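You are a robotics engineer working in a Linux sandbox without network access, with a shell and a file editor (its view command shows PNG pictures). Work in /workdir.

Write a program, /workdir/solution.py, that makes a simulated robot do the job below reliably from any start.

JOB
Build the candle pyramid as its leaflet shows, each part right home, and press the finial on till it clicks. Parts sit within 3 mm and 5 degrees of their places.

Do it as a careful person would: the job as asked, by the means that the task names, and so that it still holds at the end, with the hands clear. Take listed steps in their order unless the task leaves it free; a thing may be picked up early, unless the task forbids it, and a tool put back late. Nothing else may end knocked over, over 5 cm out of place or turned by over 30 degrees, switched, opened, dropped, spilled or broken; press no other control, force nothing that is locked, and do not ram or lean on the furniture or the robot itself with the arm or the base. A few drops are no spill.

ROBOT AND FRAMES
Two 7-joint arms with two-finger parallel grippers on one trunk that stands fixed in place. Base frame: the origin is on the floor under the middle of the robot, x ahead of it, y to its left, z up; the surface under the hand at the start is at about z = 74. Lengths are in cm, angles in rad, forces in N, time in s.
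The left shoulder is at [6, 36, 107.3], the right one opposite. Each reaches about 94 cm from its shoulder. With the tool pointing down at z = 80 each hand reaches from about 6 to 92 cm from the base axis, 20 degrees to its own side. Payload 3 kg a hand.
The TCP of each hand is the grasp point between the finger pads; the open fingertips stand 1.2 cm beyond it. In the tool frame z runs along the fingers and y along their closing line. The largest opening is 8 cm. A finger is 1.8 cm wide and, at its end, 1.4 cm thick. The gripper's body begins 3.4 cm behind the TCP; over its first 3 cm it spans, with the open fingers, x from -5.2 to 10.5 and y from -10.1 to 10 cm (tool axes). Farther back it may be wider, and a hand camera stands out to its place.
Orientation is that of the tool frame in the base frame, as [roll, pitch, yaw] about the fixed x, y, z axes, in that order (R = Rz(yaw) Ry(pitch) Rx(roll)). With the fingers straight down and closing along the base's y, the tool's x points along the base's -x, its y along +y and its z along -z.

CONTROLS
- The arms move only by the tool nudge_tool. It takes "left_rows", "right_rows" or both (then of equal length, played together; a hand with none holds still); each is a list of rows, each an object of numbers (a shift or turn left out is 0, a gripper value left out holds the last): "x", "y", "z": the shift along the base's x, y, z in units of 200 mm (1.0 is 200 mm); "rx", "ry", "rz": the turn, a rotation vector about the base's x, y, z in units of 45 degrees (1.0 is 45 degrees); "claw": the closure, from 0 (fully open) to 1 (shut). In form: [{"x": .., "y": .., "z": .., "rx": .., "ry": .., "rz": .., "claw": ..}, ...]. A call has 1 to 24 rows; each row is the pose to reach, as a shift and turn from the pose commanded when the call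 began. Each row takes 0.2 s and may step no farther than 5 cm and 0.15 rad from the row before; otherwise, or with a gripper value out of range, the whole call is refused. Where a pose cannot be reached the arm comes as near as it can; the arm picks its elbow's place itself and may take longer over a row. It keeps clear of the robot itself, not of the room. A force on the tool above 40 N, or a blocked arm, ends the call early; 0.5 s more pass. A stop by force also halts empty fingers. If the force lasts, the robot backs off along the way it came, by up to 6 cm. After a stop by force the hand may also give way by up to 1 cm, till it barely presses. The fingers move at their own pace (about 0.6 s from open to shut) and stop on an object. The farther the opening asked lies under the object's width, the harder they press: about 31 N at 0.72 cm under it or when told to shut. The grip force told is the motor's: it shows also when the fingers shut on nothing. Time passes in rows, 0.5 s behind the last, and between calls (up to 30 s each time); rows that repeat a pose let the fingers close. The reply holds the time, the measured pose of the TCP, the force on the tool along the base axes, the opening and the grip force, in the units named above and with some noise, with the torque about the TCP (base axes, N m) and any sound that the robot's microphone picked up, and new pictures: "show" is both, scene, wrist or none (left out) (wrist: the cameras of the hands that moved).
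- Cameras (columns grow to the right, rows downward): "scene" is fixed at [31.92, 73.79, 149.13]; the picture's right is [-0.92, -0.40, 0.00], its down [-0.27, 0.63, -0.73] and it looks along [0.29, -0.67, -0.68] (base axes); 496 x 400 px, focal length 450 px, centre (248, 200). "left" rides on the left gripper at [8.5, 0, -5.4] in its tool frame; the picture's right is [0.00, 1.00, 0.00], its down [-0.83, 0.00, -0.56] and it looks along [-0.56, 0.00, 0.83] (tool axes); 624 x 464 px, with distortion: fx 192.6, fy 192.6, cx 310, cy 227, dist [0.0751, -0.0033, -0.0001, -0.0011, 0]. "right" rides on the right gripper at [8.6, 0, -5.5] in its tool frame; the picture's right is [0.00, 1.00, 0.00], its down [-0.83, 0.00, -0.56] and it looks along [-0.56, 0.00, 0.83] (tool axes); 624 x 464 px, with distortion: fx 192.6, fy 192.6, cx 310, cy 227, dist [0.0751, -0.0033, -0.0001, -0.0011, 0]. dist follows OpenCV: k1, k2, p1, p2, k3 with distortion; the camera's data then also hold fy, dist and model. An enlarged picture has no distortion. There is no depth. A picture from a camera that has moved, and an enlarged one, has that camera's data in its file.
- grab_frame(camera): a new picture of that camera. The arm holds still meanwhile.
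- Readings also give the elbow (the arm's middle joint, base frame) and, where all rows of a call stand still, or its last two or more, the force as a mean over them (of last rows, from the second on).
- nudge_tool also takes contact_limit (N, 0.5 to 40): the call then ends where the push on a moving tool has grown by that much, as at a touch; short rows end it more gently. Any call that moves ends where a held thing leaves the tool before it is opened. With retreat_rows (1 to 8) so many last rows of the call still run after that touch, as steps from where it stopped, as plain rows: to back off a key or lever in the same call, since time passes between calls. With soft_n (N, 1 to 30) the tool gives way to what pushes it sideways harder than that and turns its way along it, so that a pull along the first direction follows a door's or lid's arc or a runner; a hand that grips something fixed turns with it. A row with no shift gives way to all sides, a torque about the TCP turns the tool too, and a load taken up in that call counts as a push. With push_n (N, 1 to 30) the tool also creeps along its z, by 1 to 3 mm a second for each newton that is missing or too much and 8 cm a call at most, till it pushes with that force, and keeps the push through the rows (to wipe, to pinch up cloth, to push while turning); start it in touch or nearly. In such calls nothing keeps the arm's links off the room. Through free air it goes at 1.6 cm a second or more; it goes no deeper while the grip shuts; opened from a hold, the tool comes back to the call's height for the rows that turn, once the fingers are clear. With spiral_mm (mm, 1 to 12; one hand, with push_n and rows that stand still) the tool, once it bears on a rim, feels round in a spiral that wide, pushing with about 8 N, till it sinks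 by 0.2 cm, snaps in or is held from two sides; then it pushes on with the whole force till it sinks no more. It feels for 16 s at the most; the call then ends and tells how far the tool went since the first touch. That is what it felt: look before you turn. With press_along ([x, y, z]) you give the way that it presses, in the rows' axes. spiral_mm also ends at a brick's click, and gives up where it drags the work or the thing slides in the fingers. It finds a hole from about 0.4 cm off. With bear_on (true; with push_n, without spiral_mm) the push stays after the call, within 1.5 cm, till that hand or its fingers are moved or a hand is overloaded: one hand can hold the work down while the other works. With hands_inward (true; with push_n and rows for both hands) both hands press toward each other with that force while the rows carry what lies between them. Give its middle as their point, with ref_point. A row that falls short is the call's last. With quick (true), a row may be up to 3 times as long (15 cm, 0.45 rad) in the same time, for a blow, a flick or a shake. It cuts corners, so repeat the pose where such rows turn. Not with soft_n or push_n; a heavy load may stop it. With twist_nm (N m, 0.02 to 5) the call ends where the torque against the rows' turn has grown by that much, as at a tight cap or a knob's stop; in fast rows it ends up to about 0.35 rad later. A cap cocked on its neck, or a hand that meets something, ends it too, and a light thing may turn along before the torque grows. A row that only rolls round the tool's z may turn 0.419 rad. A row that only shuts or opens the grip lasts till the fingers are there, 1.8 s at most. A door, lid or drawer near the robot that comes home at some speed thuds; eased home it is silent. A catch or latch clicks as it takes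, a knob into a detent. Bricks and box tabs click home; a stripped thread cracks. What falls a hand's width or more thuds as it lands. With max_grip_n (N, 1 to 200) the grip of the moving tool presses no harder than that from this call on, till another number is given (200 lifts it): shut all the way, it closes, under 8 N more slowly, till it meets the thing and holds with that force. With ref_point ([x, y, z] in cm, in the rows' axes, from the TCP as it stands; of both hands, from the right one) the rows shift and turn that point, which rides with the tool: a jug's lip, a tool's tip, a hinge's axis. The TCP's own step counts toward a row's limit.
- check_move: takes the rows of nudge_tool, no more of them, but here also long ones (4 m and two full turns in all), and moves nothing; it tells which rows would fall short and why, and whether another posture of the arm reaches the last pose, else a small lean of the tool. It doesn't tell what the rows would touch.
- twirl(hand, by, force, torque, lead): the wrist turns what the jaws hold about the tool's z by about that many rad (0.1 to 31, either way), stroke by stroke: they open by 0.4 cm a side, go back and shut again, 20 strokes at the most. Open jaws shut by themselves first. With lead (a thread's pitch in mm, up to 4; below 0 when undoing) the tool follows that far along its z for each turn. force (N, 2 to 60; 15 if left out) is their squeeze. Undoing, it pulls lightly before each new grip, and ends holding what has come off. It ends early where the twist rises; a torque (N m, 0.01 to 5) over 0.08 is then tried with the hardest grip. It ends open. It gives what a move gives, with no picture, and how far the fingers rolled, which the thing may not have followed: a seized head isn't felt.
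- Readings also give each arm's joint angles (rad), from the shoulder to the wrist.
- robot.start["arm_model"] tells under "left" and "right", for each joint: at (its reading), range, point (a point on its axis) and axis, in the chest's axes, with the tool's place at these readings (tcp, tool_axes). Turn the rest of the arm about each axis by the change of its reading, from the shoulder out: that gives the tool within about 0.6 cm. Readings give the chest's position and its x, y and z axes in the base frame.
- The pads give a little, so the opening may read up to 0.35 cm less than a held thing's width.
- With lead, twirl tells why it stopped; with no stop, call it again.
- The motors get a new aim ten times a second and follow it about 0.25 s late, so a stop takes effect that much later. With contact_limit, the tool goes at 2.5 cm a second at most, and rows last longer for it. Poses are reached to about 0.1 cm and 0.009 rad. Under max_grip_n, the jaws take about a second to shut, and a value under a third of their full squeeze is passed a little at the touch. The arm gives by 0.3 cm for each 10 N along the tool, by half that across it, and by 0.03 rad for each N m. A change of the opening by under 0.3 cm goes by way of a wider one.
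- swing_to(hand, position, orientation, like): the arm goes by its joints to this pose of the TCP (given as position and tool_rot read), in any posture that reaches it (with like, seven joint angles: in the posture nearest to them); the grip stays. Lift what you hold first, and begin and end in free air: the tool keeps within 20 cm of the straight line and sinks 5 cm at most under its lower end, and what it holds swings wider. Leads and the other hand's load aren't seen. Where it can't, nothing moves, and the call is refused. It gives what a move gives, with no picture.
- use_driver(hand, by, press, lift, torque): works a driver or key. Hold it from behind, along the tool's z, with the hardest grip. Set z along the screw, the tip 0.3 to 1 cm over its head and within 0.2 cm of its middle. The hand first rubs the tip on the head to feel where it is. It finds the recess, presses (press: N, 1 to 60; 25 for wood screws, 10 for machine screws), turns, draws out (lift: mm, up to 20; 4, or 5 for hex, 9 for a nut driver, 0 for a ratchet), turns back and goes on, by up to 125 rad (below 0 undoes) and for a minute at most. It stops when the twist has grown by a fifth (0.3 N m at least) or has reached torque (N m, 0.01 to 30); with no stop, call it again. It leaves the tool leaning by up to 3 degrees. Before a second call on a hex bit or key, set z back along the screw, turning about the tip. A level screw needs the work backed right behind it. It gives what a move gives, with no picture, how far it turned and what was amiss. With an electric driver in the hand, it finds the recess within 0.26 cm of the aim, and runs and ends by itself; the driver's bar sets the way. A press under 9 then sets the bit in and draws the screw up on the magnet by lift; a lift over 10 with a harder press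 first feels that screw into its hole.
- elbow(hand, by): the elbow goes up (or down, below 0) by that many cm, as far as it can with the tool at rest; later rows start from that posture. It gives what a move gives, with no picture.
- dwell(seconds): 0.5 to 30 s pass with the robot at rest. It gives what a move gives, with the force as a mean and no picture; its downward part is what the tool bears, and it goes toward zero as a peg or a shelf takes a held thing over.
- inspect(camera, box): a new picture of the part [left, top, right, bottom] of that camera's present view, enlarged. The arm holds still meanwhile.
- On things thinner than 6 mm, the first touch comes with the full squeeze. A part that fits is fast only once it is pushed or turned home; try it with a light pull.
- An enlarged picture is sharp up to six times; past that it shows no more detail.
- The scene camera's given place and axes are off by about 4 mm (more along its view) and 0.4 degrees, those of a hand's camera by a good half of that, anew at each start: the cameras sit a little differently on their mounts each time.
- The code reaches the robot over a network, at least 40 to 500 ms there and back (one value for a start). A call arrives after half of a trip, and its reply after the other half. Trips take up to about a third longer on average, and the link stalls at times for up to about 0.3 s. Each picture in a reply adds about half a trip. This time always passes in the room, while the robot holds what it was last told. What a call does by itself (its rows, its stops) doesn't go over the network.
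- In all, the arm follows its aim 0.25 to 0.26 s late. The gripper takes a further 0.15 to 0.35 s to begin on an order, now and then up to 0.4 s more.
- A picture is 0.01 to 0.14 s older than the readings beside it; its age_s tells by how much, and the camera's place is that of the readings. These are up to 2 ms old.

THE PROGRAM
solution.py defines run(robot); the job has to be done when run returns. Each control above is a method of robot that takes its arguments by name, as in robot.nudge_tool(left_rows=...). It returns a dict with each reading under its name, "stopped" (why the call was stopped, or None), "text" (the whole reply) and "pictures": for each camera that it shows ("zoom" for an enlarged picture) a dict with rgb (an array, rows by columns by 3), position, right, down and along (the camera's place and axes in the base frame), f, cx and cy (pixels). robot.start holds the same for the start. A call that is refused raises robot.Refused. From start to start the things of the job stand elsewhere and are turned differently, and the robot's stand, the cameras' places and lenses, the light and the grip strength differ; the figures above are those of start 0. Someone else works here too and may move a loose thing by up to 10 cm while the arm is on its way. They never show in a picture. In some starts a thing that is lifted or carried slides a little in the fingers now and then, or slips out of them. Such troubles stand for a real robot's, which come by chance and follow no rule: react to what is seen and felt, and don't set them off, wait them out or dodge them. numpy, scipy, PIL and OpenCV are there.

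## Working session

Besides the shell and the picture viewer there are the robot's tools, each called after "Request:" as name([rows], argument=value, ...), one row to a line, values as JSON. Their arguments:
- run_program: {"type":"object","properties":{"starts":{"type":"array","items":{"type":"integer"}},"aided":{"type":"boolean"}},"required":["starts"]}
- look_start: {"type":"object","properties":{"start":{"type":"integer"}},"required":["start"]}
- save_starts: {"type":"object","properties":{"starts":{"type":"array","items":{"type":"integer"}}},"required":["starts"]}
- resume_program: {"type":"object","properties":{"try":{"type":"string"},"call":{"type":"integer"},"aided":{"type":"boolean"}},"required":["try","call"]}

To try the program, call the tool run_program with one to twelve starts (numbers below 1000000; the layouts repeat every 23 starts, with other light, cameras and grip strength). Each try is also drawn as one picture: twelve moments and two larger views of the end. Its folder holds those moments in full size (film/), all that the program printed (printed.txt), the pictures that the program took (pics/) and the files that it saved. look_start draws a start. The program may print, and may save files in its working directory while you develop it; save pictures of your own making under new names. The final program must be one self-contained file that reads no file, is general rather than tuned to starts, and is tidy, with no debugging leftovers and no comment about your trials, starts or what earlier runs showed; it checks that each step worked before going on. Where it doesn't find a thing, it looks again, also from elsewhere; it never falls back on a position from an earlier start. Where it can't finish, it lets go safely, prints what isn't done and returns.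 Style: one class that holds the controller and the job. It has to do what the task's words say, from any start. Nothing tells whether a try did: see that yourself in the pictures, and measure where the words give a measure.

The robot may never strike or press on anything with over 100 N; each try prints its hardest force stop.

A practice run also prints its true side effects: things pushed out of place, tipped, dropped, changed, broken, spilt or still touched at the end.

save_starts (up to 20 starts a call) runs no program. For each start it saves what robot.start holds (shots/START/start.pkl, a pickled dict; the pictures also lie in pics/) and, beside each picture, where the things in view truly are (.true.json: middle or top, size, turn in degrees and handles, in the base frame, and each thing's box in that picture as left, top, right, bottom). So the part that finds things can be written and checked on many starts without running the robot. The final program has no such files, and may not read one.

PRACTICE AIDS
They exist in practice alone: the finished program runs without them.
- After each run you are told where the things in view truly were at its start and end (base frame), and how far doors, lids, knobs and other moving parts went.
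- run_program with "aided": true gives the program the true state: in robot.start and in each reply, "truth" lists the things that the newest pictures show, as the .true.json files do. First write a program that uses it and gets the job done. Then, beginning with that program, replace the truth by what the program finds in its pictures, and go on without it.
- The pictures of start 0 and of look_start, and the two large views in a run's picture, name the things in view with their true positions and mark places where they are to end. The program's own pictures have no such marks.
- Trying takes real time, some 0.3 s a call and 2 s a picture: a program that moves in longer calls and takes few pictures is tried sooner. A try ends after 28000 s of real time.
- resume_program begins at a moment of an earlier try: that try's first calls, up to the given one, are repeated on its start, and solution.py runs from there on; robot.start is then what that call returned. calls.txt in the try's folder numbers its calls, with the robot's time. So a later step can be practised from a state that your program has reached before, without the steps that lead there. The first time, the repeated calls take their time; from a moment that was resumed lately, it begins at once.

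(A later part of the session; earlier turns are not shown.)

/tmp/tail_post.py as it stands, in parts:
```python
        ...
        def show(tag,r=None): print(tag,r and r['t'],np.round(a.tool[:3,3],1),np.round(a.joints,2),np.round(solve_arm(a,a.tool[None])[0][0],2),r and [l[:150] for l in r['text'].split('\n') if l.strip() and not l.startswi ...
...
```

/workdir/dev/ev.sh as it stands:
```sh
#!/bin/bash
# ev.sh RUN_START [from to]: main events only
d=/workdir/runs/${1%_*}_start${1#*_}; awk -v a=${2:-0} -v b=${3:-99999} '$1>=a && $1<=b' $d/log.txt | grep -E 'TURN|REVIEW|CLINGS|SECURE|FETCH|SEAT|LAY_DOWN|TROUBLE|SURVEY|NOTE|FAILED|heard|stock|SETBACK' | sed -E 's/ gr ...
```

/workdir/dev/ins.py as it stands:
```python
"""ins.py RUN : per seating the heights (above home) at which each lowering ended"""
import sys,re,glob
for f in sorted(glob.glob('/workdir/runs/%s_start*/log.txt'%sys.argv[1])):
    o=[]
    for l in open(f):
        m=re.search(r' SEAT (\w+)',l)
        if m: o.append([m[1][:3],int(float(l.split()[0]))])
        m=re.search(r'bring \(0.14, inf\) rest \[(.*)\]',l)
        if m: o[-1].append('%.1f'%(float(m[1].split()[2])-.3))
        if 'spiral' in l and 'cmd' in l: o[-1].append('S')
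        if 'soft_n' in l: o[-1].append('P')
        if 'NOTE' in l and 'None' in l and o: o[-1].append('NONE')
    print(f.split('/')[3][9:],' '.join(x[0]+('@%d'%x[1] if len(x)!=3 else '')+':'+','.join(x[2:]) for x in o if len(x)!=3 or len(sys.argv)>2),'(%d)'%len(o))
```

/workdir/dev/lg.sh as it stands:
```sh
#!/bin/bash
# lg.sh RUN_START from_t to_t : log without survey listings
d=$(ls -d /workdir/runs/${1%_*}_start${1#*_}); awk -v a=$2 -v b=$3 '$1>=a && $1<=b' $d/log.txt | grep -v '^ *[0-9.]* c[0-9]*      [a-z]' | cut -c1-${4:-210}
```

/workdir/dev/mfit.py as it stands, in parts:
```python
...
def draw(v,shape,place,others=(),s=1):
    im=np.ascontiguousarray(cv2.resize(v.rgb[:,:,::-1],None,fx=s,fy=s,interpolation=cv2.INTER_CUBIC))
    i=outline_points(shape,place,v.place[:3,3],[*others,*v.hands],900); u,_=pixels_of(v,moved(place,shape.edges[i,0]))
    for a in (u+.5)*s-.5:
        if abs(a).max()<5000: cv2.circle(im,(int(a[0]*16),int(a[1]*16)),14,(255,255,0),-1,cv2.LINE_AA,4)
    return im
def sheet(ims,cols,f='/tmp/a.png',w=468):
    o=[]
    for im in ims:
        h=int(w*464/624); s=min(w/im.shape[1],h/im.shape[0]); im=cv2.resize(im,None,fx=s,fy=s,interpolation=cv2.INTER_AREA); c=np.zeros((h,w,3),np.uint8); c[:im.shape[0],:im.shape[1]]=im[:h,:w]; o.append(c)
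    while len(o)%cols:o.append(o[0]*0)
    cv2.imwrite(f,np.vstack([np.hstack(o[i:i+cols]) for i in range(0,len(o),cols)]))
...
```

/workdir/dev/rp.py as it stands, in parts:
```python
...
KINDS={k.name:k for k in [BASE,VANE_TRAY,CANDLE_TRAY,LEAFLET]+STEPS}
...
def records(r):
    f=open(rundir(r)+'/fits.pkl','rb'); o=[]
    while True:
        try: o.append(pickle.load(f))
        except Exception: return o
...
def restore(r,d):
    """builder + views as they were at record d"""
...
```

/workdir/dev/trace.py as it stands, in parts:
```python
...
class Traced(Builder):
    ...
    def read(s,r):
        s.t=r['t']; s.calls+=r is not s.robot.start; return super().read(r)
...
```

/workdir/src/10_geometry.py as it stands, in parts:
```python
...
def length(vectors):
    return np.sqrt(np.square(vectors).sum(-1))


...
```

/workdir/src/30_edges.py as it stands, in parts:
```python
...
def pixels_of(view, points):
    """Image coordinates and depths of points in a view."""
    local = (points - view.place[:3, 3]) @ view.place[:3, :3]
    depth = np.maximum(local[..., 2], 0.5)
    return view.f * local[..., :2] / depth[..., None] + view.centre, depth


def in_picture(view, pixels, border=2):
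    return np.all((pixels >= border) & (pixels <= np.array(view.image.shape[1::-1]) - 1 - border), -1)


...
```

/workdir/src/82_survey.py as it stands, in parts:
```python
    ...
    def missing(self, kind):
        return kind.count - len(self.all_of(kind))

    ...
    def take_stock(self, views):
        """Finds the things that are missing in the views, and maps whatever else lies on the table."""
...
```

```bash
cd /workdir; dev/ev.sh 026_123 700 1500 | head -70; python dev/ins.py 026
```

```text
 719.8   NOTE hub 0 off [ 0.01  0.03 -0.03] 0.2 deg
 719.8 FETCH vane left cost 8.4 seat 0  goal (60.19 5.84 92.30 | 0.0 -0.1 1.7)
 751.2 LAY_DOWN vane left cost 10.3 seat None  goal (55.06 33.61 76.08 | -37.0 8.0 0.0)
 769.8 FETCH vane left cost 5.9 seat 2  goal (57.15 7.48 92.30 | -0.1 0.0 121.7)
 789.0 LAY_DOWN vane left cost 15.8 seat None  goal (87.75 25.07 75.29 | -52.0 8.0 90.0)
 813.1 FETCH vane left cost 2.1 seat 0  goal (60.19 5.84 92.30 | 0.0 -0.1 1.7)
 839.4 SEAT vane left cost 0.0 seat 5  goal (59.24 4.08 92.30 | 0.1 -0.0 -58.3)
 860.8   NOTE vane 5 off [0. 0. 0.] 0.0 deg
 860.8 FETCH vane right cost 1.9 seat 3  goal (56.18 5.80 92.41 | -0.9 -0.6 -178.0)
 885.4 SEAT vane right cost 0.0 seat 3  goal (56.18 5.80 92.41 | -0.9 -0.6 -178.0)
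 911.5   fit#162 vane loose FAILED ['0.05/0.16', '0.23/0.24', '0.18/0.24', '0.09/0.22', '0.05/0.13'] sh 2.3 d [0. 0. 0.] [-0. -0. 
 911.5 TROUBLE ('the vane is not where it was expected')
 911.5 SETBACK ('the vane is not where it was expected') 
 911.5 SURVEY
 957.3 REVIEW
 957.3   fit#179 vane loose FAILED ['0.05/0.15', '0.15/0.19', '0.08/0.22', '0.06/0.13', '0.06/0.16'] sh 3.7 d [0. 0. 0.] [-0. -0. 
 957.3 stock#186 missing ['vane']
 957.3 FETCH vane left cost 19.1 seat None aside goal (55.05 -27.51 75.93 | -22.0 8.0 -0.0)
1002.1 LAY_DOWN vane left cost 11.1 seat None aside goal (56.50 -28.51 75.93 | -22.0 8.0 45.0)
1028.6 FETCH vane left cost 3.3 seat 1  goal (59.17 7.63 92.17 | 0.0 0.0 62.3)
1048.6 SEAT vane left cost 1.2 seat 0  goal (60.24 5.94 92.17 | -0.0 0.0 2.3)
1079.1   NOTE vane 0 off [0. 0. 0.] 0.0 deg
1079.1 FETCH vane right cost 3.2 seat 3  goal (56.30 5.70 92.39 | -1.6 -1.5 -177.5)
1098.9 SEAT vane right cost 0.0 seat 3  goal (56.30 5.70 92.39 | -1.6 -1.5 -177.5)
1140.1   NOTE vane 3 off [0. 0. 0.] 0.0 deg
1140.1 FETCH vane right cost 3.1 seat 1  goal (59.14 7.57 92.33 | 1.8 -1.3 62.5)
1157.7 SEAT vane right cost 4.0 seat 1  goal (59.14 7.57 92.33 | 1.8 -1.3 62.5)
1181.3   NOTE vane None off [0. 0. 0.] 0.0 deg
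1193.0 REVIEW
1193.0 FETCH vane right cost 3.8 seat 4  goal (57.29 4.10 92.17 | -0.0 -0.0 -118.4)
1217.1 LAY_DOWN vane right cost 10.6 seat None  goal (64.94 -27.36 76.00 | -37.0 8.0 180.0)
1235.3 FETCH vane right cost 4.5 seat 4  goal (57.29 4.10 92.17 | -0.0 -0.0 -118.4)
1249.6 SEAT vane right cost 4.0 seat 4  goal (57.29 4.10 92.17 | -0.0 -0.0 -118.4)
1273.3   NOTE vane 4 off [0. 0. 0.] 0.0 deg
1273.3 SETBACK ('no vane is in sight') 
1273.3 SURVEY
1328.2 REVIEW
1328.2 stock#261 missing ['vane']
1328.2 SETBACK ('no vane is in sight') 
1341.0 SURVEY
1392.5 REVIEW
1392.5 stock#284 missing ['vane']
1392.5 SETBACK ('no vane is in sight') 
1406.7 SURVEY
1447.1 REVIEW
1447.1 stock#307 missing ['vane']
1447.1 SETBACK ('no vane is in sight') 
116 tur@100:2.7,0.0 aco@162:1.1,-0.0 fir@268:1.1,0.0 can@338:1.4,-0.0 can@470:1.3,0.0 van@835:1.2,-0.0 (19)
121 fir@394:1.0,-0.0 can@657:1.4,-0.0 can@708:1.4,0.1 can@761:1.4,0.0 pil@925:1.3,0.0 van@1391:1.2,-0.0 (19)
123 can@387:1.3,-0.0 van@1048:1.3,0.0 van@1098:0.8,-0.0 van@1157:-0.0,NONE (18)
124  (19)
126 van@1024:1.3,-0.0 (19)
128 can@381:1.3,0.0 van@1121:1.2,1.2,-0.0 (19)
129 bri@589:3.1,0.0 hub@667:2.9,-0.0 van@716:1.3,-0.0 fin@991:1.0,-0.0 (19)
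130 pil@660:1.3,0.0 van@881:1.2,-0.0 (19)
131  (19)
134 van@960:1.2,1.2,1.2,-0.1 (19)
```

View /workdir/runs/026_start123/film.png

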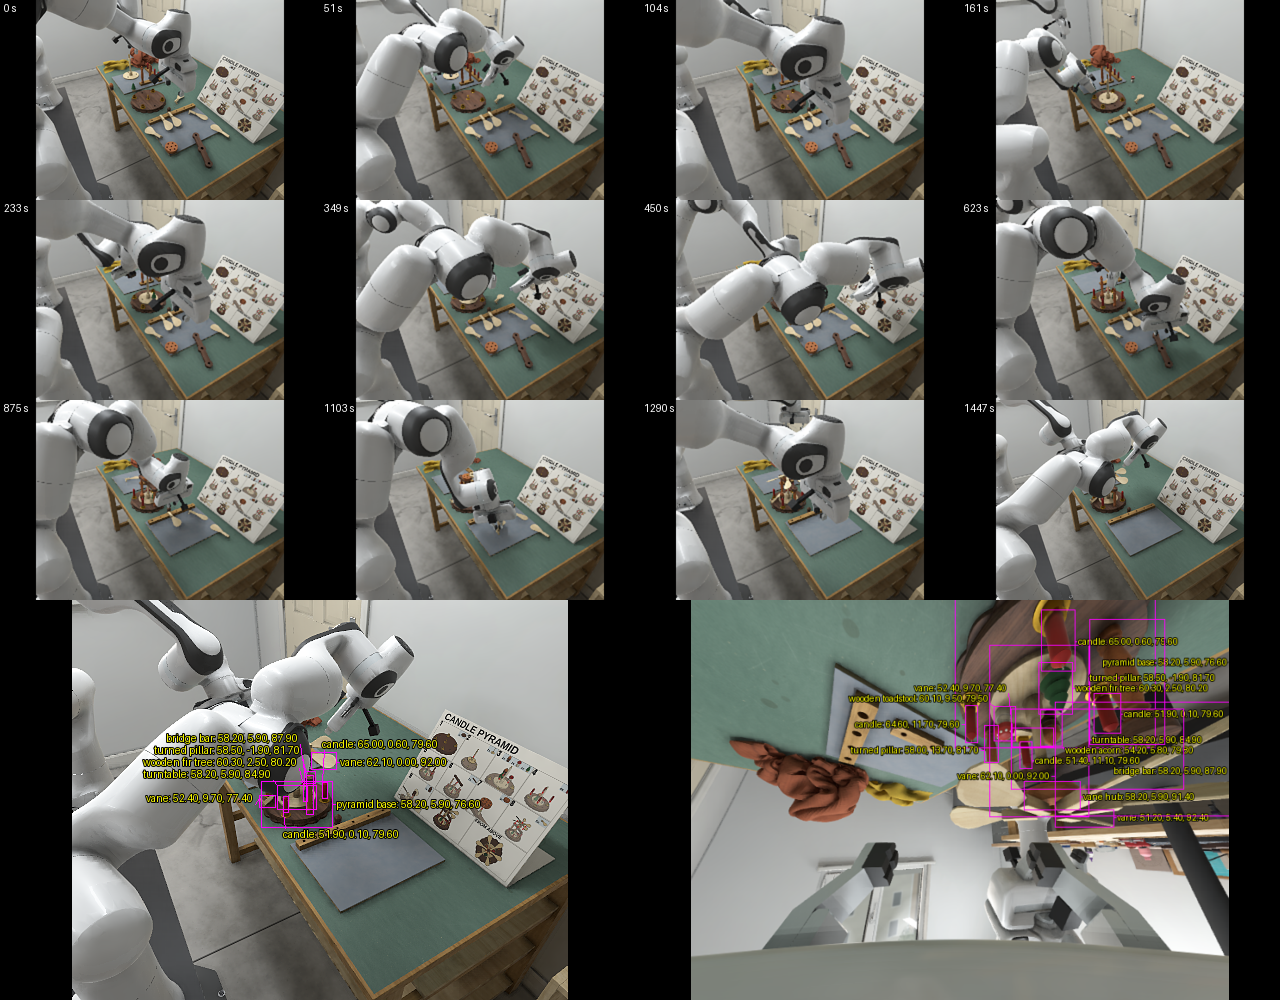

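```bash
cd /workdir && export OMP_NUM_THREADS=1; dev/lg.sh 026_123 860 912 200 | grep -v -E "travel" | head -40; cat dev/pic.py
```

```text
 860.8 c463   spin hub 0.0
 860.8 c463   fit#152 hub seated OK ['0.56/0.58'] sh 1.8 d [-0.05 -0.01  0.06] [0.8 0.7 0.2] (58.16 5.89 90.59 | 0.9 0.6 2.0)
 860.8 c463   fit#153 vane loose OK ['0.61/0.63'] sh 2.2 d [ 0.1  -0.13 -0.01] [4.2 2.3 0.1] (59.34 4.04 92.34 | 0.3 5.8 -57.9)
 860.8 c463   NOTE vane 5 off [0. 0. 0.] 0.0 deg
 860.8 c463 FETCH vane right cost 1.9 seat 3  grip (2.18 -0.00 1.32 | 180.0 6.0 -0.0) skew 0.00 asp | 0.0 0.0 0.0) goal (56.18 5.80 92.41 | -0.9 -0.6 -178.0) cpu 190
 875.2 c466   fit#154 vane loose OK ['0.74/0.77'] sh 1.3 d [-0.1  -0.18 -0.04] [ 0.2 -0.2  0.2] (61.31 -12.75 76.66 | -0.2 3.2 -89.9)
 878.5 c469   fit#155 vane loose OK ['0.75/0.79'] sh 1.2 d [-0.04  0.01  0.12] [0.2 1.5 0.6] (61.27 -12.75 76.79 | -1.7 3.5 -89.3)
 883.6 c472    cmd r 2 {} (61.37 -14.95 78.12 | -179.8 9.3 -89.2) F [-0.2, 0.6, 0.6] w 1.12 13.4
 885.4 c474   fit#156 vane held OK ['0.65/0.70'] sh 1.0 d [ 0.02  0.02 -0.02] [-0.5  0.1 -0.1] (61.30 -12.82 80.29 | 0.1 2.7 -89.3)
 885.4 c474 SEAT vane right cost 0.0 seat 3  grip (2.15 -0.02 1.47 | -179.9 6.5 0.1) skew 0.00 asp | 0.0 0.0 0.0) goal (56.18 5.80 92.41 | -0.9 -0.6 -178.0) cpu 191
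 891.8 c476    straighten right 0.1 [ 1.   0.3 -0.3  1.9  0.   0.8  0.7] [ 1.   0.3 -0.3  1.9  0.   0.8  0.7]
 896.3 c477    post left True [20. 20. 19.] [ 0.2  0.5 -0.1  1.2  0.7  1.5 -1.8]
 896.3 c479   fit#157 vane held OK ['0.64/0.66'] sh 1.7 d [0.12 0.01 0.02] [ 1.  -0.  -0.3] (56.17 5.96 97.36 | -1.9 -0.3 -178.1)
 896.3 c481   spin hub 0.0
 896.3 c481   fit#158 hub seated OK ['0.65/0.72'] sh 1.0 d [ 0.06 -0.06 -0.05] [1.2 0.4 0.3] (58.22 5.84 90.54 | 2.1 0.9 2.3)
 898.3 c482    bring () rest [ 0.   -0.01  0.  ] 0.7 deg
 900.3 c483    bring () rest [ 0.09 -0.01 -0.06] 0.6 deg
 900.3 c485   spin hub -0.3
 900.3 c485   fit#159 hub seated OK ['0.64/0.70'] sh 1.1 d [0.02 0.03 0.02] [ 0.3  0.1 -0.1] (58.24 5.87 90.56 | 2.4 1.0 2.1)
 900.3 c485   fit#160 vane held OK ['0.68/0.71'] sh 1.3 d [-0.06 -0.07  0.02] [-2.2  0.5 -0.7] (56.32 5.54 94.21 | 0.2 -0.9 -178.8)
 900.3 c485    reg [-0.02  0.04  0.02]
 901.9 c486    bring () rest [ 0.06 -0.13 -0.  ] 0.3 deg
 905.0 c487    cmd r 14 {'contact_limit': 5} (54.07 5.57 94.26 | 176.9 6.0 -177.6) F [-0.2, -0.4, 1.5] w 1.12 13.1 TOUCH 12 
 905.0 c487    bring (0.14, inf) rest [ 0.01 -0.06  0.73] 0.3 deg
 908.4 c489    cmd r 2 {} (54.11 5.54 93.28 | 176.6 5.8 -177.6) F [0.1, 0.0, 0.7] w 2.28 0.1
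 911.5 c493   spin hub 0.0
 911.5 c493   fit#161 hub seated OK ['0.57/0.62'] sh 1.7 d [-0.   -0.05 -0.05] [ 0.1 -0.2  0.2] (58.20 5.84 90.50 | 2.5 0.9 2.3)
 911.5 c493   fit#162 vane loose FAILED ['0.05/0.16', '0.23/0.24', '0.18/0.24', '0.09/0.22', '0.05/0.13'] sh 2.3 d [0. 0. 0.] [-0. -0.  0.] (56.23 5.68 92.33 | -2.5 -0.9 -177.7)
 911.5 c493 TROUBLE RuntimeError('the vane is not where it was expected')
 911.5 c493 SETBACK RuntimeError('the vane is not where it was expected') 
 911.5 c493 SURVEY
"""pic.py RUN call... : the pictures taken at these calls"""
exec(open('/workdir/dev/rp.py').read().split("if __name__")[0])
d=rundir(sys.argv[1]); pics=sorted(glob.glob(d+'/pics/*_zoom.png'),key=lambda p:int(os.path.basename(p).split('_')[0]))
calls=[int(l.split()[0].strip('.:')) for l in open(d+'/calls.txt') if 'inspect' in l]
ims=[]
for c in map(int,sys.argv[2:]):
    k=int(np.argmin(np.abs(np.array(calls)-c))); im=cv2.imread(pics[k]); cv2.putText(im,'c%d'%calls[k],(3,20),0,.7,(0,255,255),2); ims.append(im)
sheet(ims,min(4,len(ims)) if len(ims)>3 else len(ims),w=400)
```

```bash
cd /workdir && export OMP_NUM_THREADS=1; python dev/pic.py 026_123 478 479 480 481 484 485 490 492 493; sed -n '486,492p' runs/026_start123/calls.txt | cut -c1-260
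```

```text
486 901.9 s nudge_tool
487 905.0 s nudge_tool
488 907.0 s nudge_tool
489 908.4 s nudge_tool
490 908.5 s inspect
491 911.5 s nudge_tool
492 911.6 s inspect
```

View /tmp/a.png

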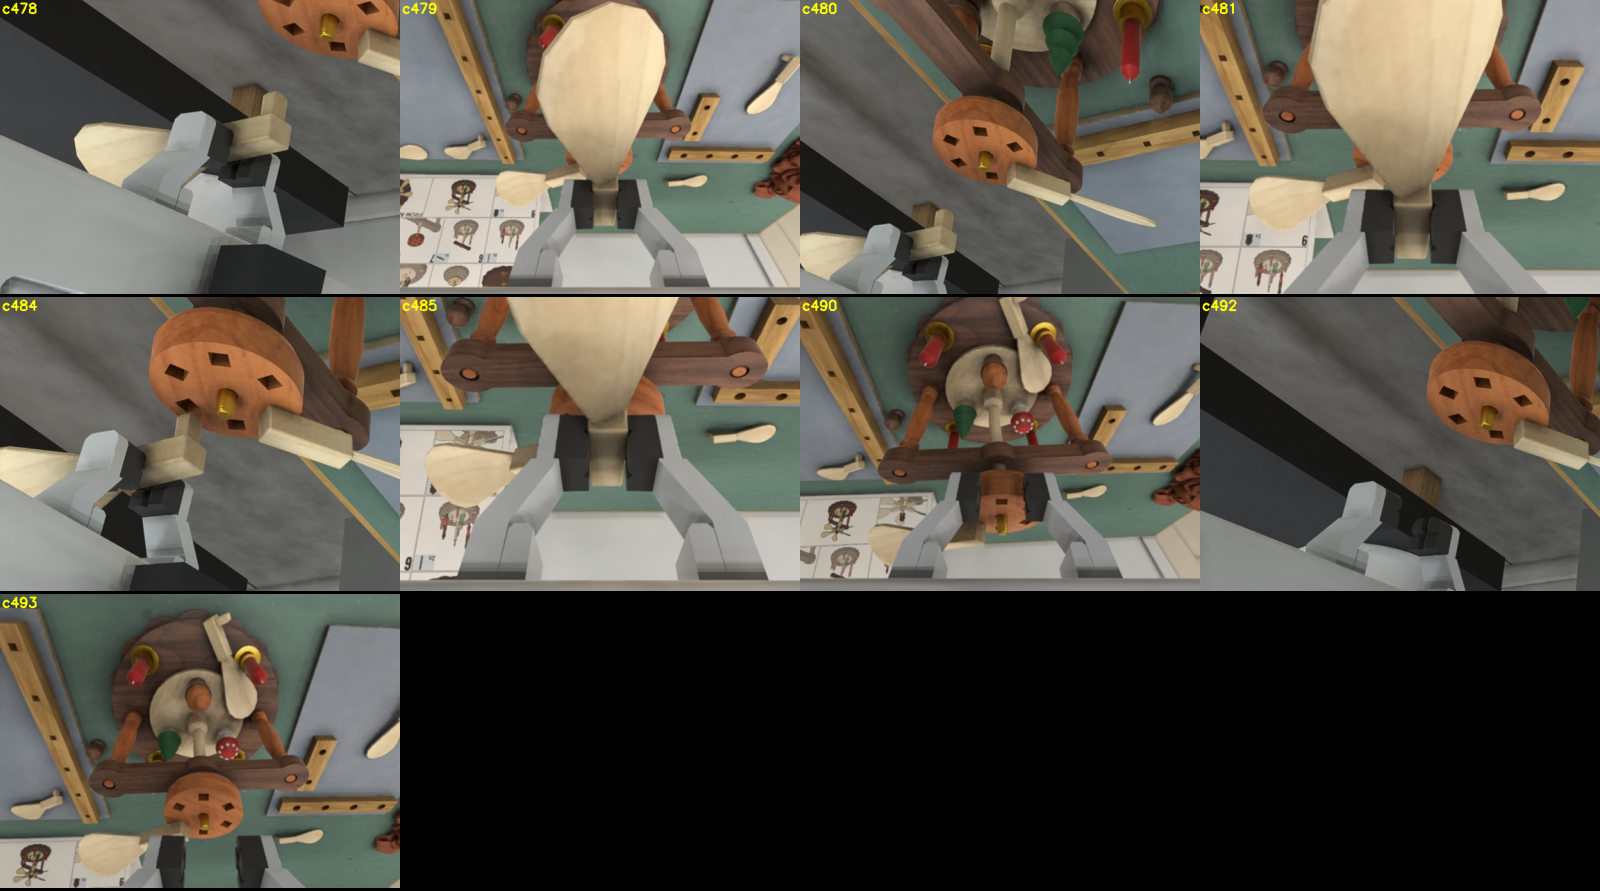

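```bash
cd /workdir && grep -n -E "SETBACK|SECURE|stopped|force" runs/026_start128/log.txt | cut -c1-250 | head -20; echo; grep -n -E "SETBACK" runs/026_start126/log.txt runs/026_start131/log.txt | cut -c1-200
```

```text
352: 615.9 c332 SETBACK Refused('it found no way there; nothing moved') Traceback (most recent call last):
610: 952.7 c506    cmd r 2 {} (46.63 -11.55 76.59 | -163.9 -13.0 -117.8) F [-0.4, -0.3, 0.7] w 1.14 15.7 stopped in row 1 (right hand): the force on the tool passed its limit at 40 N (the readings are from after the stop); the commanded pose is now t
797:1258.0 c700    cmd l 2 {} (58.75 28.62 77.13 | -164.7 -7.0 133.7) F [-0.5, -0.6, 2.1] w 1.17 15.8 stopped in row 1 (left hand): the force on the tool passed its limit at 40 N (the readings are from after the stop); the commanded pose is now the m
798:1260.5 c701   SECURE vane 1.17
801:1261.7 c702 SETBACK RuntimeError('the vane slipped out of the fingers') 
873:1311.4 c731 SETBACK RuntimeError('no vane is in sight') 
875:1324.7 c732 SETBACK Refused('it found no way there; nothing moved') Traceback (most recent call last):

runs/026_start126/log.txt:687:1427.2 c715 SETBACK RuntimeError('the vane is not where it was expected') 
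runs/026_start131/log.txt:427: 815.5 c418 SETBACK RuntimeError('something is in the way of the vane') 
```

```bash
cd /workdir && sed -n '345,372p' runs/026_start128/log.txt | cut -c1-200; echo ...; sed -n '604,614p' runs/026_start128/log.txt | cut -c1-220; echo ...; sed -n '790,803p' runs/026_start128/log.txt | cut -c1-220;  echo ...; sed -n '868,892p' runs/026_start128/log.txt | cut -c1-200; dev/ev.sh 026_128 1258 1510
```

```text
 587.2 c326    bring (0.14, inf) rest [0.02 0.02 0.29] 0.6 deg
 588.6 c327    cmd r 2 {} (65.76 -11.61 86.77 | 179.7 -0.5 134.7) F [0.3, 0.3, -0.1] w 3.42 0.1
 591.6 c331   fit#111 base loose OK ['0.53/0.62'] sh 0.7 d [-0.01 -0.01 -0.01] [ 0.  0. -0.] (65.53 -3.64 73.99 | -0.1 -0.0 89.4)
 591.6 c331   fit#112 pillar loose OK ['0.59/0.64'] sh 1.6 d [ 0.03  0.   -0.02] [-0.1  0.  -1.4] (65.47 -11.44 74.82 | -0.0 -0.1 -46.6)
 591.6 c331   NOTE pillar 0 off [ 0.03  0.   -0.02] 0.1 deg
 591.6 c331 FETCH pillar left cost 13.9 seat None aside grip (-0.73 0.00 11.67 | 180.0 77.0 180.0) skew 0.00 asp | 0.0 0.0 -120.0) goal (53.16 22.50 75.70 | -0.0 90.0 0.0) cpu 138
 615.9 c332 TROUBLE Refused('it found no way there; nothing moved')
 615.9 c332 SETBACK Refused('it found no way there; nothing moved') Traceback (most recent call last):
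  File "solution.py", line 2257, in logged
    try: action(*a)
         ~~~~~~^^^^
  File "solution.py", line 2211, in work
    self.advance()
    ~~~~~~~~~~~~^^
  File "solution.py", line 2265, in advance
    super().advance()
    ~~~~~~~~~~~~~~~^^
  File "solution.py", line 2167, in advance
    self.fetch(move)
    ~~~~~~~~~~^^^^^^
  File "solution.py", line 2313, in fetch
    def fetch(s,m): s.act('fetch',m)
                    ~~~~~^^^^^^^^^^^
  File "solution.py", line 2308, in act
    try: getattr(Builder,name)(s,m)
         ~~~~~~~~~~~~~~~~~~~~~^^^^^
  File "solution.py", line 1981, in fetch
    if not self.close_on(move):
...
 936.3 c498   NOTE hub 0 off [-0.   -0.02  0.02] 0.3 deg
 936.3 c498 FETCH vane right cost 4.6 seat 5  grip (2.18 0.00 1.32 | 180.0 -6.0 180.0) skew 0.00 asp | 21.0 0.0 0.0) goal (67.57 -4.11 92.33 | -0.2 0.1 -14.7) cpu 214
 944.5 c499    travel right (46.47 -11.40 83.04 | -164.5 -13.7 -117.7) [ 0.7  0.3 -0.1  2.4 -0.6  0.6 -0. ] planned [ 0.6  0.3  0.   2.4 -0.6  0.6  0. ]
 944.5 c500   fit#175 vane loose OK ['0.76/0.78'] sh 1.1 d [ 0.01  0.06 -0.14] [ 0.7 -0.5 -0. ] (46.00 -13.82 75.10 | -36.2 7.3 64.2)
 947.8 c503   fit#176 vane loose OK ['0.72/0.75'] sh 1.0 d [0.04 0.01 0.04] [-0.4 -0.3  0. ] (46.04 -13.82 75.14 | -36.6 7.5 64.1)
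 951.6 c505    cmd r 10 {'contact_limit': 5} (46.55 -11.57 76.46 | -163.9 -13.3 -117.9) F [-0.4, 0.3, 0.5] w 2.36 0.0 TOUCH 10 
 952.7 c506    cmd r 2 {} (46.63 -11.55 76.59 | -163.9 -13.0 -117.8) F [-0.4, -0.3, 0.7] w 1.14 15.7 stopped in row 1 (right hand): the force on the tool passed its limit at 40 N (the readings are from after the stop); t
 954.5 c508   fit#177 vane held OK ['0.38/0.41', '0.25/0.28', '0.14/0.18', '0.12/0.15'] sh 0.8 d [-0.14  0.26 -0.09] [ 0.2  0.5 -1. ] (45.93 -13.60 78.52 | -15.3 7.3 62.8)
 954.5 c508 SEAT vane right cost 0.0 seat 5  grip (1.91 -0.20 1.84 | -179.3 -5.7 -179.1) skew 0.00 asp | 0.0 0.0 0.0) goal (67.57 -4.11 92.33 | -0.2 0.1 -14.7) cpu 216
 960.4 c509    travel right (69.37 -4.73 98.99 | -179.3 -6.1 166.3) [ 0.5  0.6 -0.1  1.4  0.1  1.2  0.6] planned [0.4 0.6 0.  1.4 0.  1.3 0.7]
 960.4 c509    post left True [-2. 32.  9.] [ 0.   0.2  0.1  2.   1.2  0.7 -1.8]
...
1243.2 c688    bring (0.2,) rest [-0.02 -0.06  1.31] 0.3 deg
1244.6 c689    cmd l 2 {} (58.27 28.45 76.95 | -164.7 -6.7 135.5) F [-0.8, -0.1, 0.0] w 2.32 0.1
1247.6 c692   fit#233 vane loose OK ['0.69/0.72'] sh 0.9 d [ 0.33  0.14 -0.1 ] [ 0.5 -1.5 -1.7] (56.74 29.79 75.96 | -35.6 7.3 -46.5)
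1247.6 c692 FETCH vane left cost 4.3 seat 0  grip (2.10 0.00 1.32 | 180.0 0.0 180.0) skew 0.00 asp | 21.0 0.0 0.0) goal (66.88 -2.12 92.39 | -1.1 -1.0 44.4) cpu 263
1250.3 c693    travel left (58.59 28.60 83.89 | -165.5 -7.2 133.3) [-0.   0.4  0.1  2.1  0.1  0.9 -0.7] planned [-0.   0.4  0.1  2.1  0.1  0.9 -0.7]
1250.3 c694   fit#234 vane loose OK ['0.70/0.73'] sh 1.1 d [ 0.   -0.01 -0.  ] [-0.1 -0.   0.1] (56.74 29.77 75.96 | -35.6 7.2 -46.4)
1253.4 c697   fit#235 vane loose OK ['0.69/0.72'] sh 0.9 d [0.03 0.01 0.04] [-0.3  0.5 -0.1] (56.77 29.78 76.00 | -36.2 7.3 -46.6)
1258.0 c700    cmd l 2 {} (58.75 28.62 77.13 | -164.7 -7.0 133.7) F [-0.5, -0.6, 2.1] w 1.17 15.8 stopped in row 1 (left hand): the force on the tool passed its limit at 40 N (the readings are from after the stop); the c
1260.5 c701   SECURE vane 1.17
1261.7 c702    cmd l 2 {} (58.72 28.68 80.58 | -164.7 -6.9 133.7) F [-0.2, 1.1, 0.4] w 0.67 0.1
1261.7 c702 TROUBLE RuntimeError('the vane slipped out of the fingers')
1261.7 c702 SETBACK RuntimeError('the vane slipped out of the fingers') 
1264.1 c703 SURVEY
1267.8 c704    travel left (56.56 12.34 107.05 | 179.9 -0.2 -128.2) [ 0.3  0.   0.1  2.  -0.   1.1  1.3] planned [ 0.2  0.   0.2  2.  -0.   1.1  1.3]
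...
1311.4 c731      toadstool 0 (65.60 0.32 77.13 | -0.0 -0.0 -135.6)
1311.4 c731      acorn 0 (62.10 -5.67 77.13 | 0.0 -0.0 77.5)
1311.4 c731      finial None (78.79 -48.17 74.00 | 0.1 -0.1 3.0)
1311.4 c731     cal (-0.08 -0.22 -0.06 | -0.2 0.0 0.1) [0. 0. 0.] [0.06 0.05 0.02]
1311.4 c731     cal (-0.27 0.06 -0.19 | -0.1 0.0 0.2) [ 0.06  0.02 -0.  ] [ 0.2  -0.08  0.4 ]
1311.4 c731 SETBACK RuntimeError('no vane is in sight') 
1311.4 c731 SURVEY
1324.7 c732 SETBACK Refused('it found no way there; nothing moved') Traceback (most recent call last):
  File "solution.py", line 2257, in logged
    try: action(*a)
         ~~~~~~^^^^
  File "solution.py", line 2206, in work
    self.survey()
    ~~~~~~~~~~~^^
  File "solution.py", line 2302, in survey
    s.log('SURVEY'); super().survey()
                     ~~~~~~~~~~~~~~^^
  File "solution.py", line 1650, in survey
    views = self.overview()
  File "solution.py", line 1521, in overview
    self.travel(arm, pointing(spot + 33 * UP, swerve * arm.side), None if arm.load else FULL_OPENING)
    ~~~~~~~~~~~^^^^^^^^^^^^^^^^^^^^^^^^^^^^^^^^^^^^^^^^^^^^^^^^^^^^^^^^^^^^^^^^^^^^^^^^^^^^^^^^^^^^^^
  File "solution.py", line 2326, in travel
    super().travel(arm,target,*a,**k); s.log('   travel',arm.name,_show(arm.tool),np.round(arm.joints,1),'planned',np.round(solve_arm(arm,arm.tool[None])[0][0],1))
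    ~~~~~~~~~~~~~~^^^^^^^^^^^^^^^^^^^
1260.5   SECURE vane 1.17
1261.7 TROUBLE ('the vane slipped out of the fingers')
1261.7 SETBACK ('the vane slipped out of the fingers') 
1264.1 SURVEY
1311.4 REVIEW
1311.4 stock#258 missing ['vane']
1311.4 SETBACK ('no vane is in sight') 
1311.4 SURVEY
1324.7 SETBACK Refused('it found no way there; nothing moved') Traceback (most recent call last):
1324.7 SURVEY
1371.0 REVIEW
1371.0 stock#281 missing []
1371.0 FETCH vane left cost 4.2 seat 0  goal (66.95 -2.19 92.21 | 0.0 0.0 46.1)
1398.1 SEAT vane left cost 1.2 seat 0  goal (66.95 -2.19 92.21 | 0.0 0.0 46.1)
1423.5   NOTE vane 0 off [0. 0. 0.] 0.0 deg
1423.5 FETCH finial right cost 0.4 seat 0  goal (65.54 -3.71 92.32 | -0.8 -0.3 89.0)
1441.8 SEAT finial right cost 0.0 seat 0  goal (65.54 -3.71 92.32 | -0.9 -0.1 104.0)
1468.9    heard: snap TOUCH 14 
1473.1   NOTE finial 0 off [-0.02 -0.01  0.06] 1.5 deg
1489.2 REVIEW
```

```bash
cd /workdir && dev/lg.sh 026_126 1380 1430 200 | tail -22; echo; dev/lg.sh 026_131 795 820 200 | tail -12
```

```text
1393.8 c699   fit#216 vane held OK ['0.38/0.46', '0.38/0.46', '0.15/0.21', '0.20/0.29'] sh 0.8 d [ 0.12 -0.17  0.3 ] [41.5 12.3 -5.5] (67.99 -49.31 79.43 | 146.1 6.3 17.7)
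1393.8 c699 LAY_DOWN vane right cost 31.5 seat None  grip (2.06 0.57 0.07 | -46.3 0.7 179.1) skew 0.00 asp | 0.0 0.0 0.0) goal (61.66 -35.37 84.60 | 40.0 71.6 180.0) cpu 522
1410.2 c700    travel right (60.72 -35.81 85.67 | -83.2 -71.7 -3.6) [-0.3  0.9 -0.1  1.8  1.2  1.8  0.8] planned [-0.5  0.9  0.1  1.8  1.1  1.8  0.8]
1410.2 c701   fit#217 vane held OK ['0.36/0.48', '0.36/0.47', '0.19/0.28', '0.16/0.23'] sh 0.8 d [0.06 0.17 0.25] [ 0.1 -0.4 -0.1] (61.83 -35.24 87.74 | 40.0 72.1 179.7)
1412.0 c702    bring () rest [-0.   0.1  0.1] 0.6 deg
1414.5 c703    cmd r 13 {'contact_limit': 5} (60.51 -35.91 82.68 | -83.5 -71.8 -3.3) F [-0.1, -0.4, 2.0] w 1.56 19.9 TOUCH 10 
1414.5 c703    bring (0.2,) rest [-0.04  0.03  1.16] 0.7 deg
1415.9 c704    cmd r 2 {} (60.50 -35.91 82.68 | -83.5 -71.8 -3.3) F [0.6, -0.1, -0.6] w 2.26 0.0
1415.9 c705   CLINGS vane
1417.4 c706    cmd r 2 {} (60.50 -35.91 82.68 | -83.5 -71.8 -3.3) F [0.1, 0.7, 0.5] w 0.51 0.1
1418.8 c707    cmd r 2 {} (60.50 -35.91 82.68 | -83.5 -71.8 -3.3) F [-0.5, 0.0, 0.6] w 2.34 0.1
1418.8 c708   CLINGS vane
1420.4 c709    cmd r 2 {} (60.50 -35.91 82.68 | -83.5 -71.8 -3.3) F [-0.5, 0.1, 0.6] w 0.63 0.0
1421.7 c710    cmd r 2 {} (60.50 -35.91 82.68 | -83.5 -71.8 -3.3) F [0.6, 0.1, 0.3] w 2.21 0.1
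1421.7 c711   CLINGS vane
1423.1 c712    cmd r 2 {} (60.50 -35.91 82.68 | -83.5 -71.8 -3.3) F [-0.4, -0.6, -1.0] w 0.71 0.1
1424.4 c713    cmd r 2 {} (60.50 -35.91 82.68 | -83.5 -71.8 -3.3) F [0.6, -0.7, -0.4] w 2.33 0.1
1427.2 c714    cmd r 11 {'contact_limit': 5} (60.49 -35.89 87.68 | -83.5 -71.8 -3.2) F [-0.2, -0.7, 0.3] w 2.29 0.1 heard: thud
1427.2 c715   fit#218 vane loose FAILED ['0.00/0.02', '0.05/0.21', '0.01/0.20'] sh 0.2 d [0. 0. 0.] [0. 0. 0.] (61.78 -35.00 84.56 | 0.0 71.6 180.0)
1427.2 c715 TROUBLE RuntimeError('the vane is not where it was expected')
1427.2 c715 SETBACK RuntimeError('the vane is not where it was expected') 
1430.0 c716 SURVEY

 796.9 c410   spin hub 3.3
 796.9 c410   fit#140 hub seated OK ['0.40/0.57'] sh 1.5 d [-0.1   0.07  0.06] [-0.6 -2.   0.6] (64.22 6.56 90.49 | -0.4 -2.0 -5.0)
 796.9 c410   fit#141 vane loose OK ['0.63/0.68'] sh 1.3 d [ 0.18 -0.07  0.13] [ 0.9 -3.8 -0.2] (62.35 6.67 92.35 | -0.8 5.7 174.8)
 796.9 c410   NOTE vane 3 off [0. 0. 0.] 0.0 deg
 796.9 c410 FETCH vane right cost 2.9 seat 0  grip (2.18 -0.00 1.32 | 180.0 6.0 -0.0) skew 0.00 asp | 15.0 0.0 0.0) goal (66.15 6.40 92.36 | -0.4 -2.0 -5.0) cpu 138
 807.7 c412    travel right (47.05 -16.49 83.98 | 155.0 17.8 101.7) [ 0.4  0.2  0.   2.5 -1.5  0.4 -3.1] planned [ 0.4  0.2  0.   2.6 -1.5  0.4 -3.1]
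 807.7 c413   fit#142 vane loose OK ['0.76/0.78'] sh 1.5 d [ 0.12 -0.03 -0.12] [ 0.6 -0.3  0.1] (48.51 -18.44 75.96 | -39.6 12.0 104.3)
 811.9 c416   fit#143 vane loose OK ['0.72/0.75'] sh 1.3 d [-0.   -0.02 -0.01] [ 0.  -0.8  0.1] (48.51 -18.47 75.96 | -40.4 12.1 104.2)
 815.5 c418    cmd r 11 {'contact_limit': 5} (47.34 -16.26 78.08 | 153.9 17.5 101.7) F [-0.1, -0.7, 0.2] w 2.32 0.0 TOUCH 7 (
 815.5 c418 TROUBLE RuntimeError('something is in the way of the vane')
 815.5 c418 SETBACK RuntimeError('something is in the way of the vane') 
 818.1 c419 SURVEY
```

```bash
cd /workdir && export OMP_NUM_THREADS=1; sed -n '/^1371.0.*vane None/p' runs/026_start128/log.txt | cut -c1-120; dev/ev.sh 026_126 1000 1560 | head -50; cat > dev/t_find.py <<'EOF'
"""t_find.py RUN stock# kind x y : replays the search for a missing kind; shows views near (x,y)"""
exec(open('/workdir/dev/rp.py').read().split("if __name__")[0])
r=sys.argv[1]; d=records(r)[int(sys.argv[2])]; kind=KINDS[sys.argv[3]]; p=np.array([float(sys.argv[4]),float(sys.argv[5]),76]); b,vs=restore(r,d)
_ff=b.free_fit; seen=[]
def ff(k,s,v,o):
    f=_ff(k,s,v,o)
    if k is kind: print('   ',show(s),'->',show(f.place),'%.2f q%.2f sh%.1f'%(f.score,f.quality,f.shown)); seen.append(f)
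    return f
b.free_fit=ff; t=time.time(); b.take_stock(vs); print('missing',b.missing(kind),'%.0fs'%(time.time()-t))
ims=[]
for v in vs:
    u,dep=pixels_of(v,p)
    if in_picture(v,u,20):
        im=draw(v,[(kind.shape,f.place) for f in seen if length(f.place[:3,3]-p)<14 and f.place[2,3]<85],1); h=int(11*v.f/dep); x,y=u.astype(int); ims.append(im[max(0,y-h):y+h,max(0,x-h):x+h])
sheet(ims[:8],4,w=400)
EOF
python dev/t_find.py 026_128 258 vane 61 26
```

```text
1371.0 c758      vane None (58.10 32.30 76.07 | -36.2 7.6 -74.1)
1024.2 SEAT vane right cost 4.0 seat 0  goal (63.83 -4.56 92.21 | 0.1 0.4 -151.2)
1055.3   NOTE vane 0 off [0. 0. 0.] 0.0 deg
1055.3 FETCH vane right cost 2.1 seat 2  goal (67.33 -4.64 92.24 | 1.4 -0.6 -31.9)
1070.4 SEAT vane right cost 0.1 seat 3  goal (67.40 -2.65 92.27 | 0.2 -1.5 28.1)
1090.5   NOTE vane 3 off [0. 0. 0.] 0.0 deg
1090.5 FETCH vane right cost 16.2 seat None aside goal (56.53 -50.21 75.09 | -16.0 8.0 -45.0)
1126.9 LAY_DOWN vane right cost 15.8 seat None aside goal (56.53 -50.21 75.09 | -16.0 8.0 -45.0)
1143.2 FETCH vane right cost 3.3 seat 1  goal (65.71 -5.54 92.20 | 0.7 0.3 -90.2)
1159.3 SEAT vane right cost 4.0 seat 1  goal (65.71 -5.54 92.20 | 0.7 0.3 -90.2)
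1179.9   NOTE vane 1 off [0. 0. 0.] 0.0 deg
1179.9 FETCH vane right cost 4.8 seat 4  goal (65.64 -1.61 92.26 | 0.4 -1.5 89.3)
1197.3 LAY_DOWN vane right cost 17.6 seat None  goal (55.10 23.40 76.38 | -77.0 8.0 0.0)
1218.2   CLINGS vane
1224.1 FETCH vane left cost 5.6 seat 2  goal (67.34 -4.63 92.17 | 1.1 1.1 -30.7)
1246.4 SEAT vane left cost 4.0 seat 2  goal (67.34 -4.63 92.17 | 1.1 1.1 -30.7)
1270.0   NOTE vane 2 off [0. 0. 0.] 0.0 deg
1270.0 FETCH vane right cost 4.2 seat 4  goal (65.69 -1.53 92.35 | 1.2 -1.5 89.5)
1288.6 SEAT vane right cost 4.0 seat 5  goal (63.95 -2.51 92.36 | -0.7 -1.8 149.5)
1321.9   NOTE vane 5 off [0. 0. 0.] 0.0 deg
1321.9 FETCH vane right cost 27.8 seat None  goal (61.23 -35.04 84.56 | 4.0 71.6 135.0)
1355.4 FETCH vane right cost 33.5 seat None  goal (61.29 -32.52 84.56 | 4.0 71.6 -135.0)
1393.8 LAY_DOWN vane right cost 31.5 seat None  goal (61.66 -35.37 84.60 | 40.0 71.6 180.0)
1415.9   CLINGS vane
1418.8   CLINGS vane
1421.7   CLINGS vane
1427.2    heard: thud
1427.2   fit#218 vane loose FAILED ['0.00/0.02', '0.05/0.21', '0.01/0.20'] sh 0.2 d [0. 0. 0.] [0. 0. 0.] (61.78 -35.00 84.56 | 0.
1427.2 TROUBLE ('the vane is not where it was expected')
1427.2 SETBACK ('the vane is not where it was expected') 
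1430.0 SURVEY
1472.3 REVIEW
1472.3 stock#242 missing []
1472.3 FETCH vane right cost 29.7 seat None  goal (61.23 -35.04 84.55 | 4.0 71.6 135.0)
1515.6 LAY_DOWN vane right cost 24.6 seat None  goal (60.00 -35.53 84.55 | -0.0 71.6 90.0)
1544.1    heard: thud
1544.1 FETCH vane right cost 2.4 seat 4  goal (65.58 -1.52 92.13 | -0.0 -0.0 89.2)
1553.3 FETCH vane right cost 31.5 seat None  goal (61.23 -35.04 84.55 | 4.0 71.6 135.0)
    (50.72 -22.62 76.74 | -0.0 2.9 -89.5) -> (50.98 -22.87 76.43 | -0.3 -0.3 -90.7) 0.01 q0.13 sh1.7
    (55.92 -22.57 76.74 | -0.0 2.9 -89.5) -> (56.09 -22.73 76.75 | 2.6 3.0 -89.5) 0.01 q0.10 sh1.9
    (61.12 -22.53 76.74 | -0.0 2.9 -89.5) -> (61.16 -22.74 76.70 | 1.8 2.3 -92.3) 0.01 q0.10 sh3.6
    (66.32 -22.48 76.74 | -0.0 2.9 -89.5) -> (66.30 -22.52 77.22 | -0.6 7.7 -90.2) 0.00 q0.07 sh3.5
    (71.52 -22.43 76.74 | -0.0 2.9 -89.5) -> (71.35 -22.65 76.71 | -2.2 2.8 -90.2) 0.00 q0.07 sh3.7
    (76.72 -22.39 76.74 | -0.0 2.9 -89.5) -> (76.98 -22.58 76.72 | 2.5 2.5 -90.7) 0.01 q0.18 sh3.9
    (67.00 -2.27 92.24 | 0.0 0.0 44.9) -> (67.45 -2.96 92.44 | -5.3 2.5 49.3) 0.09 q0.23 sh2.5
    (110.33 -47.31 75.18 | -42.3 6.6 53.5) -> (110.33 -47.31 75.18 | -42.3 6.6 53.5) 0.00 q0.00 sh0.0
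    (115.78 -39.87 75.34 | -7.8 -14.5 -123.1) -> (115.78 -39.87 75.34 | -7.8 -14.5 -123.1) 0.00 q0.00 sh0.0
    (77.70 -63.92 75.33 | -11.3 -4.2 -15.8) -> (77.55 -63.81 75.35 | -16.0 -3.0 -16.9) 0.16 q0.17 sh3.1
    (77.30 -67.09 76.42 | -87.7 4.0 -6.8) -> (77.36 -67.07 76.20 | -87.0 1.2 -6.3) 0.14 q0.14 sh4.0
missing 1 6s
```

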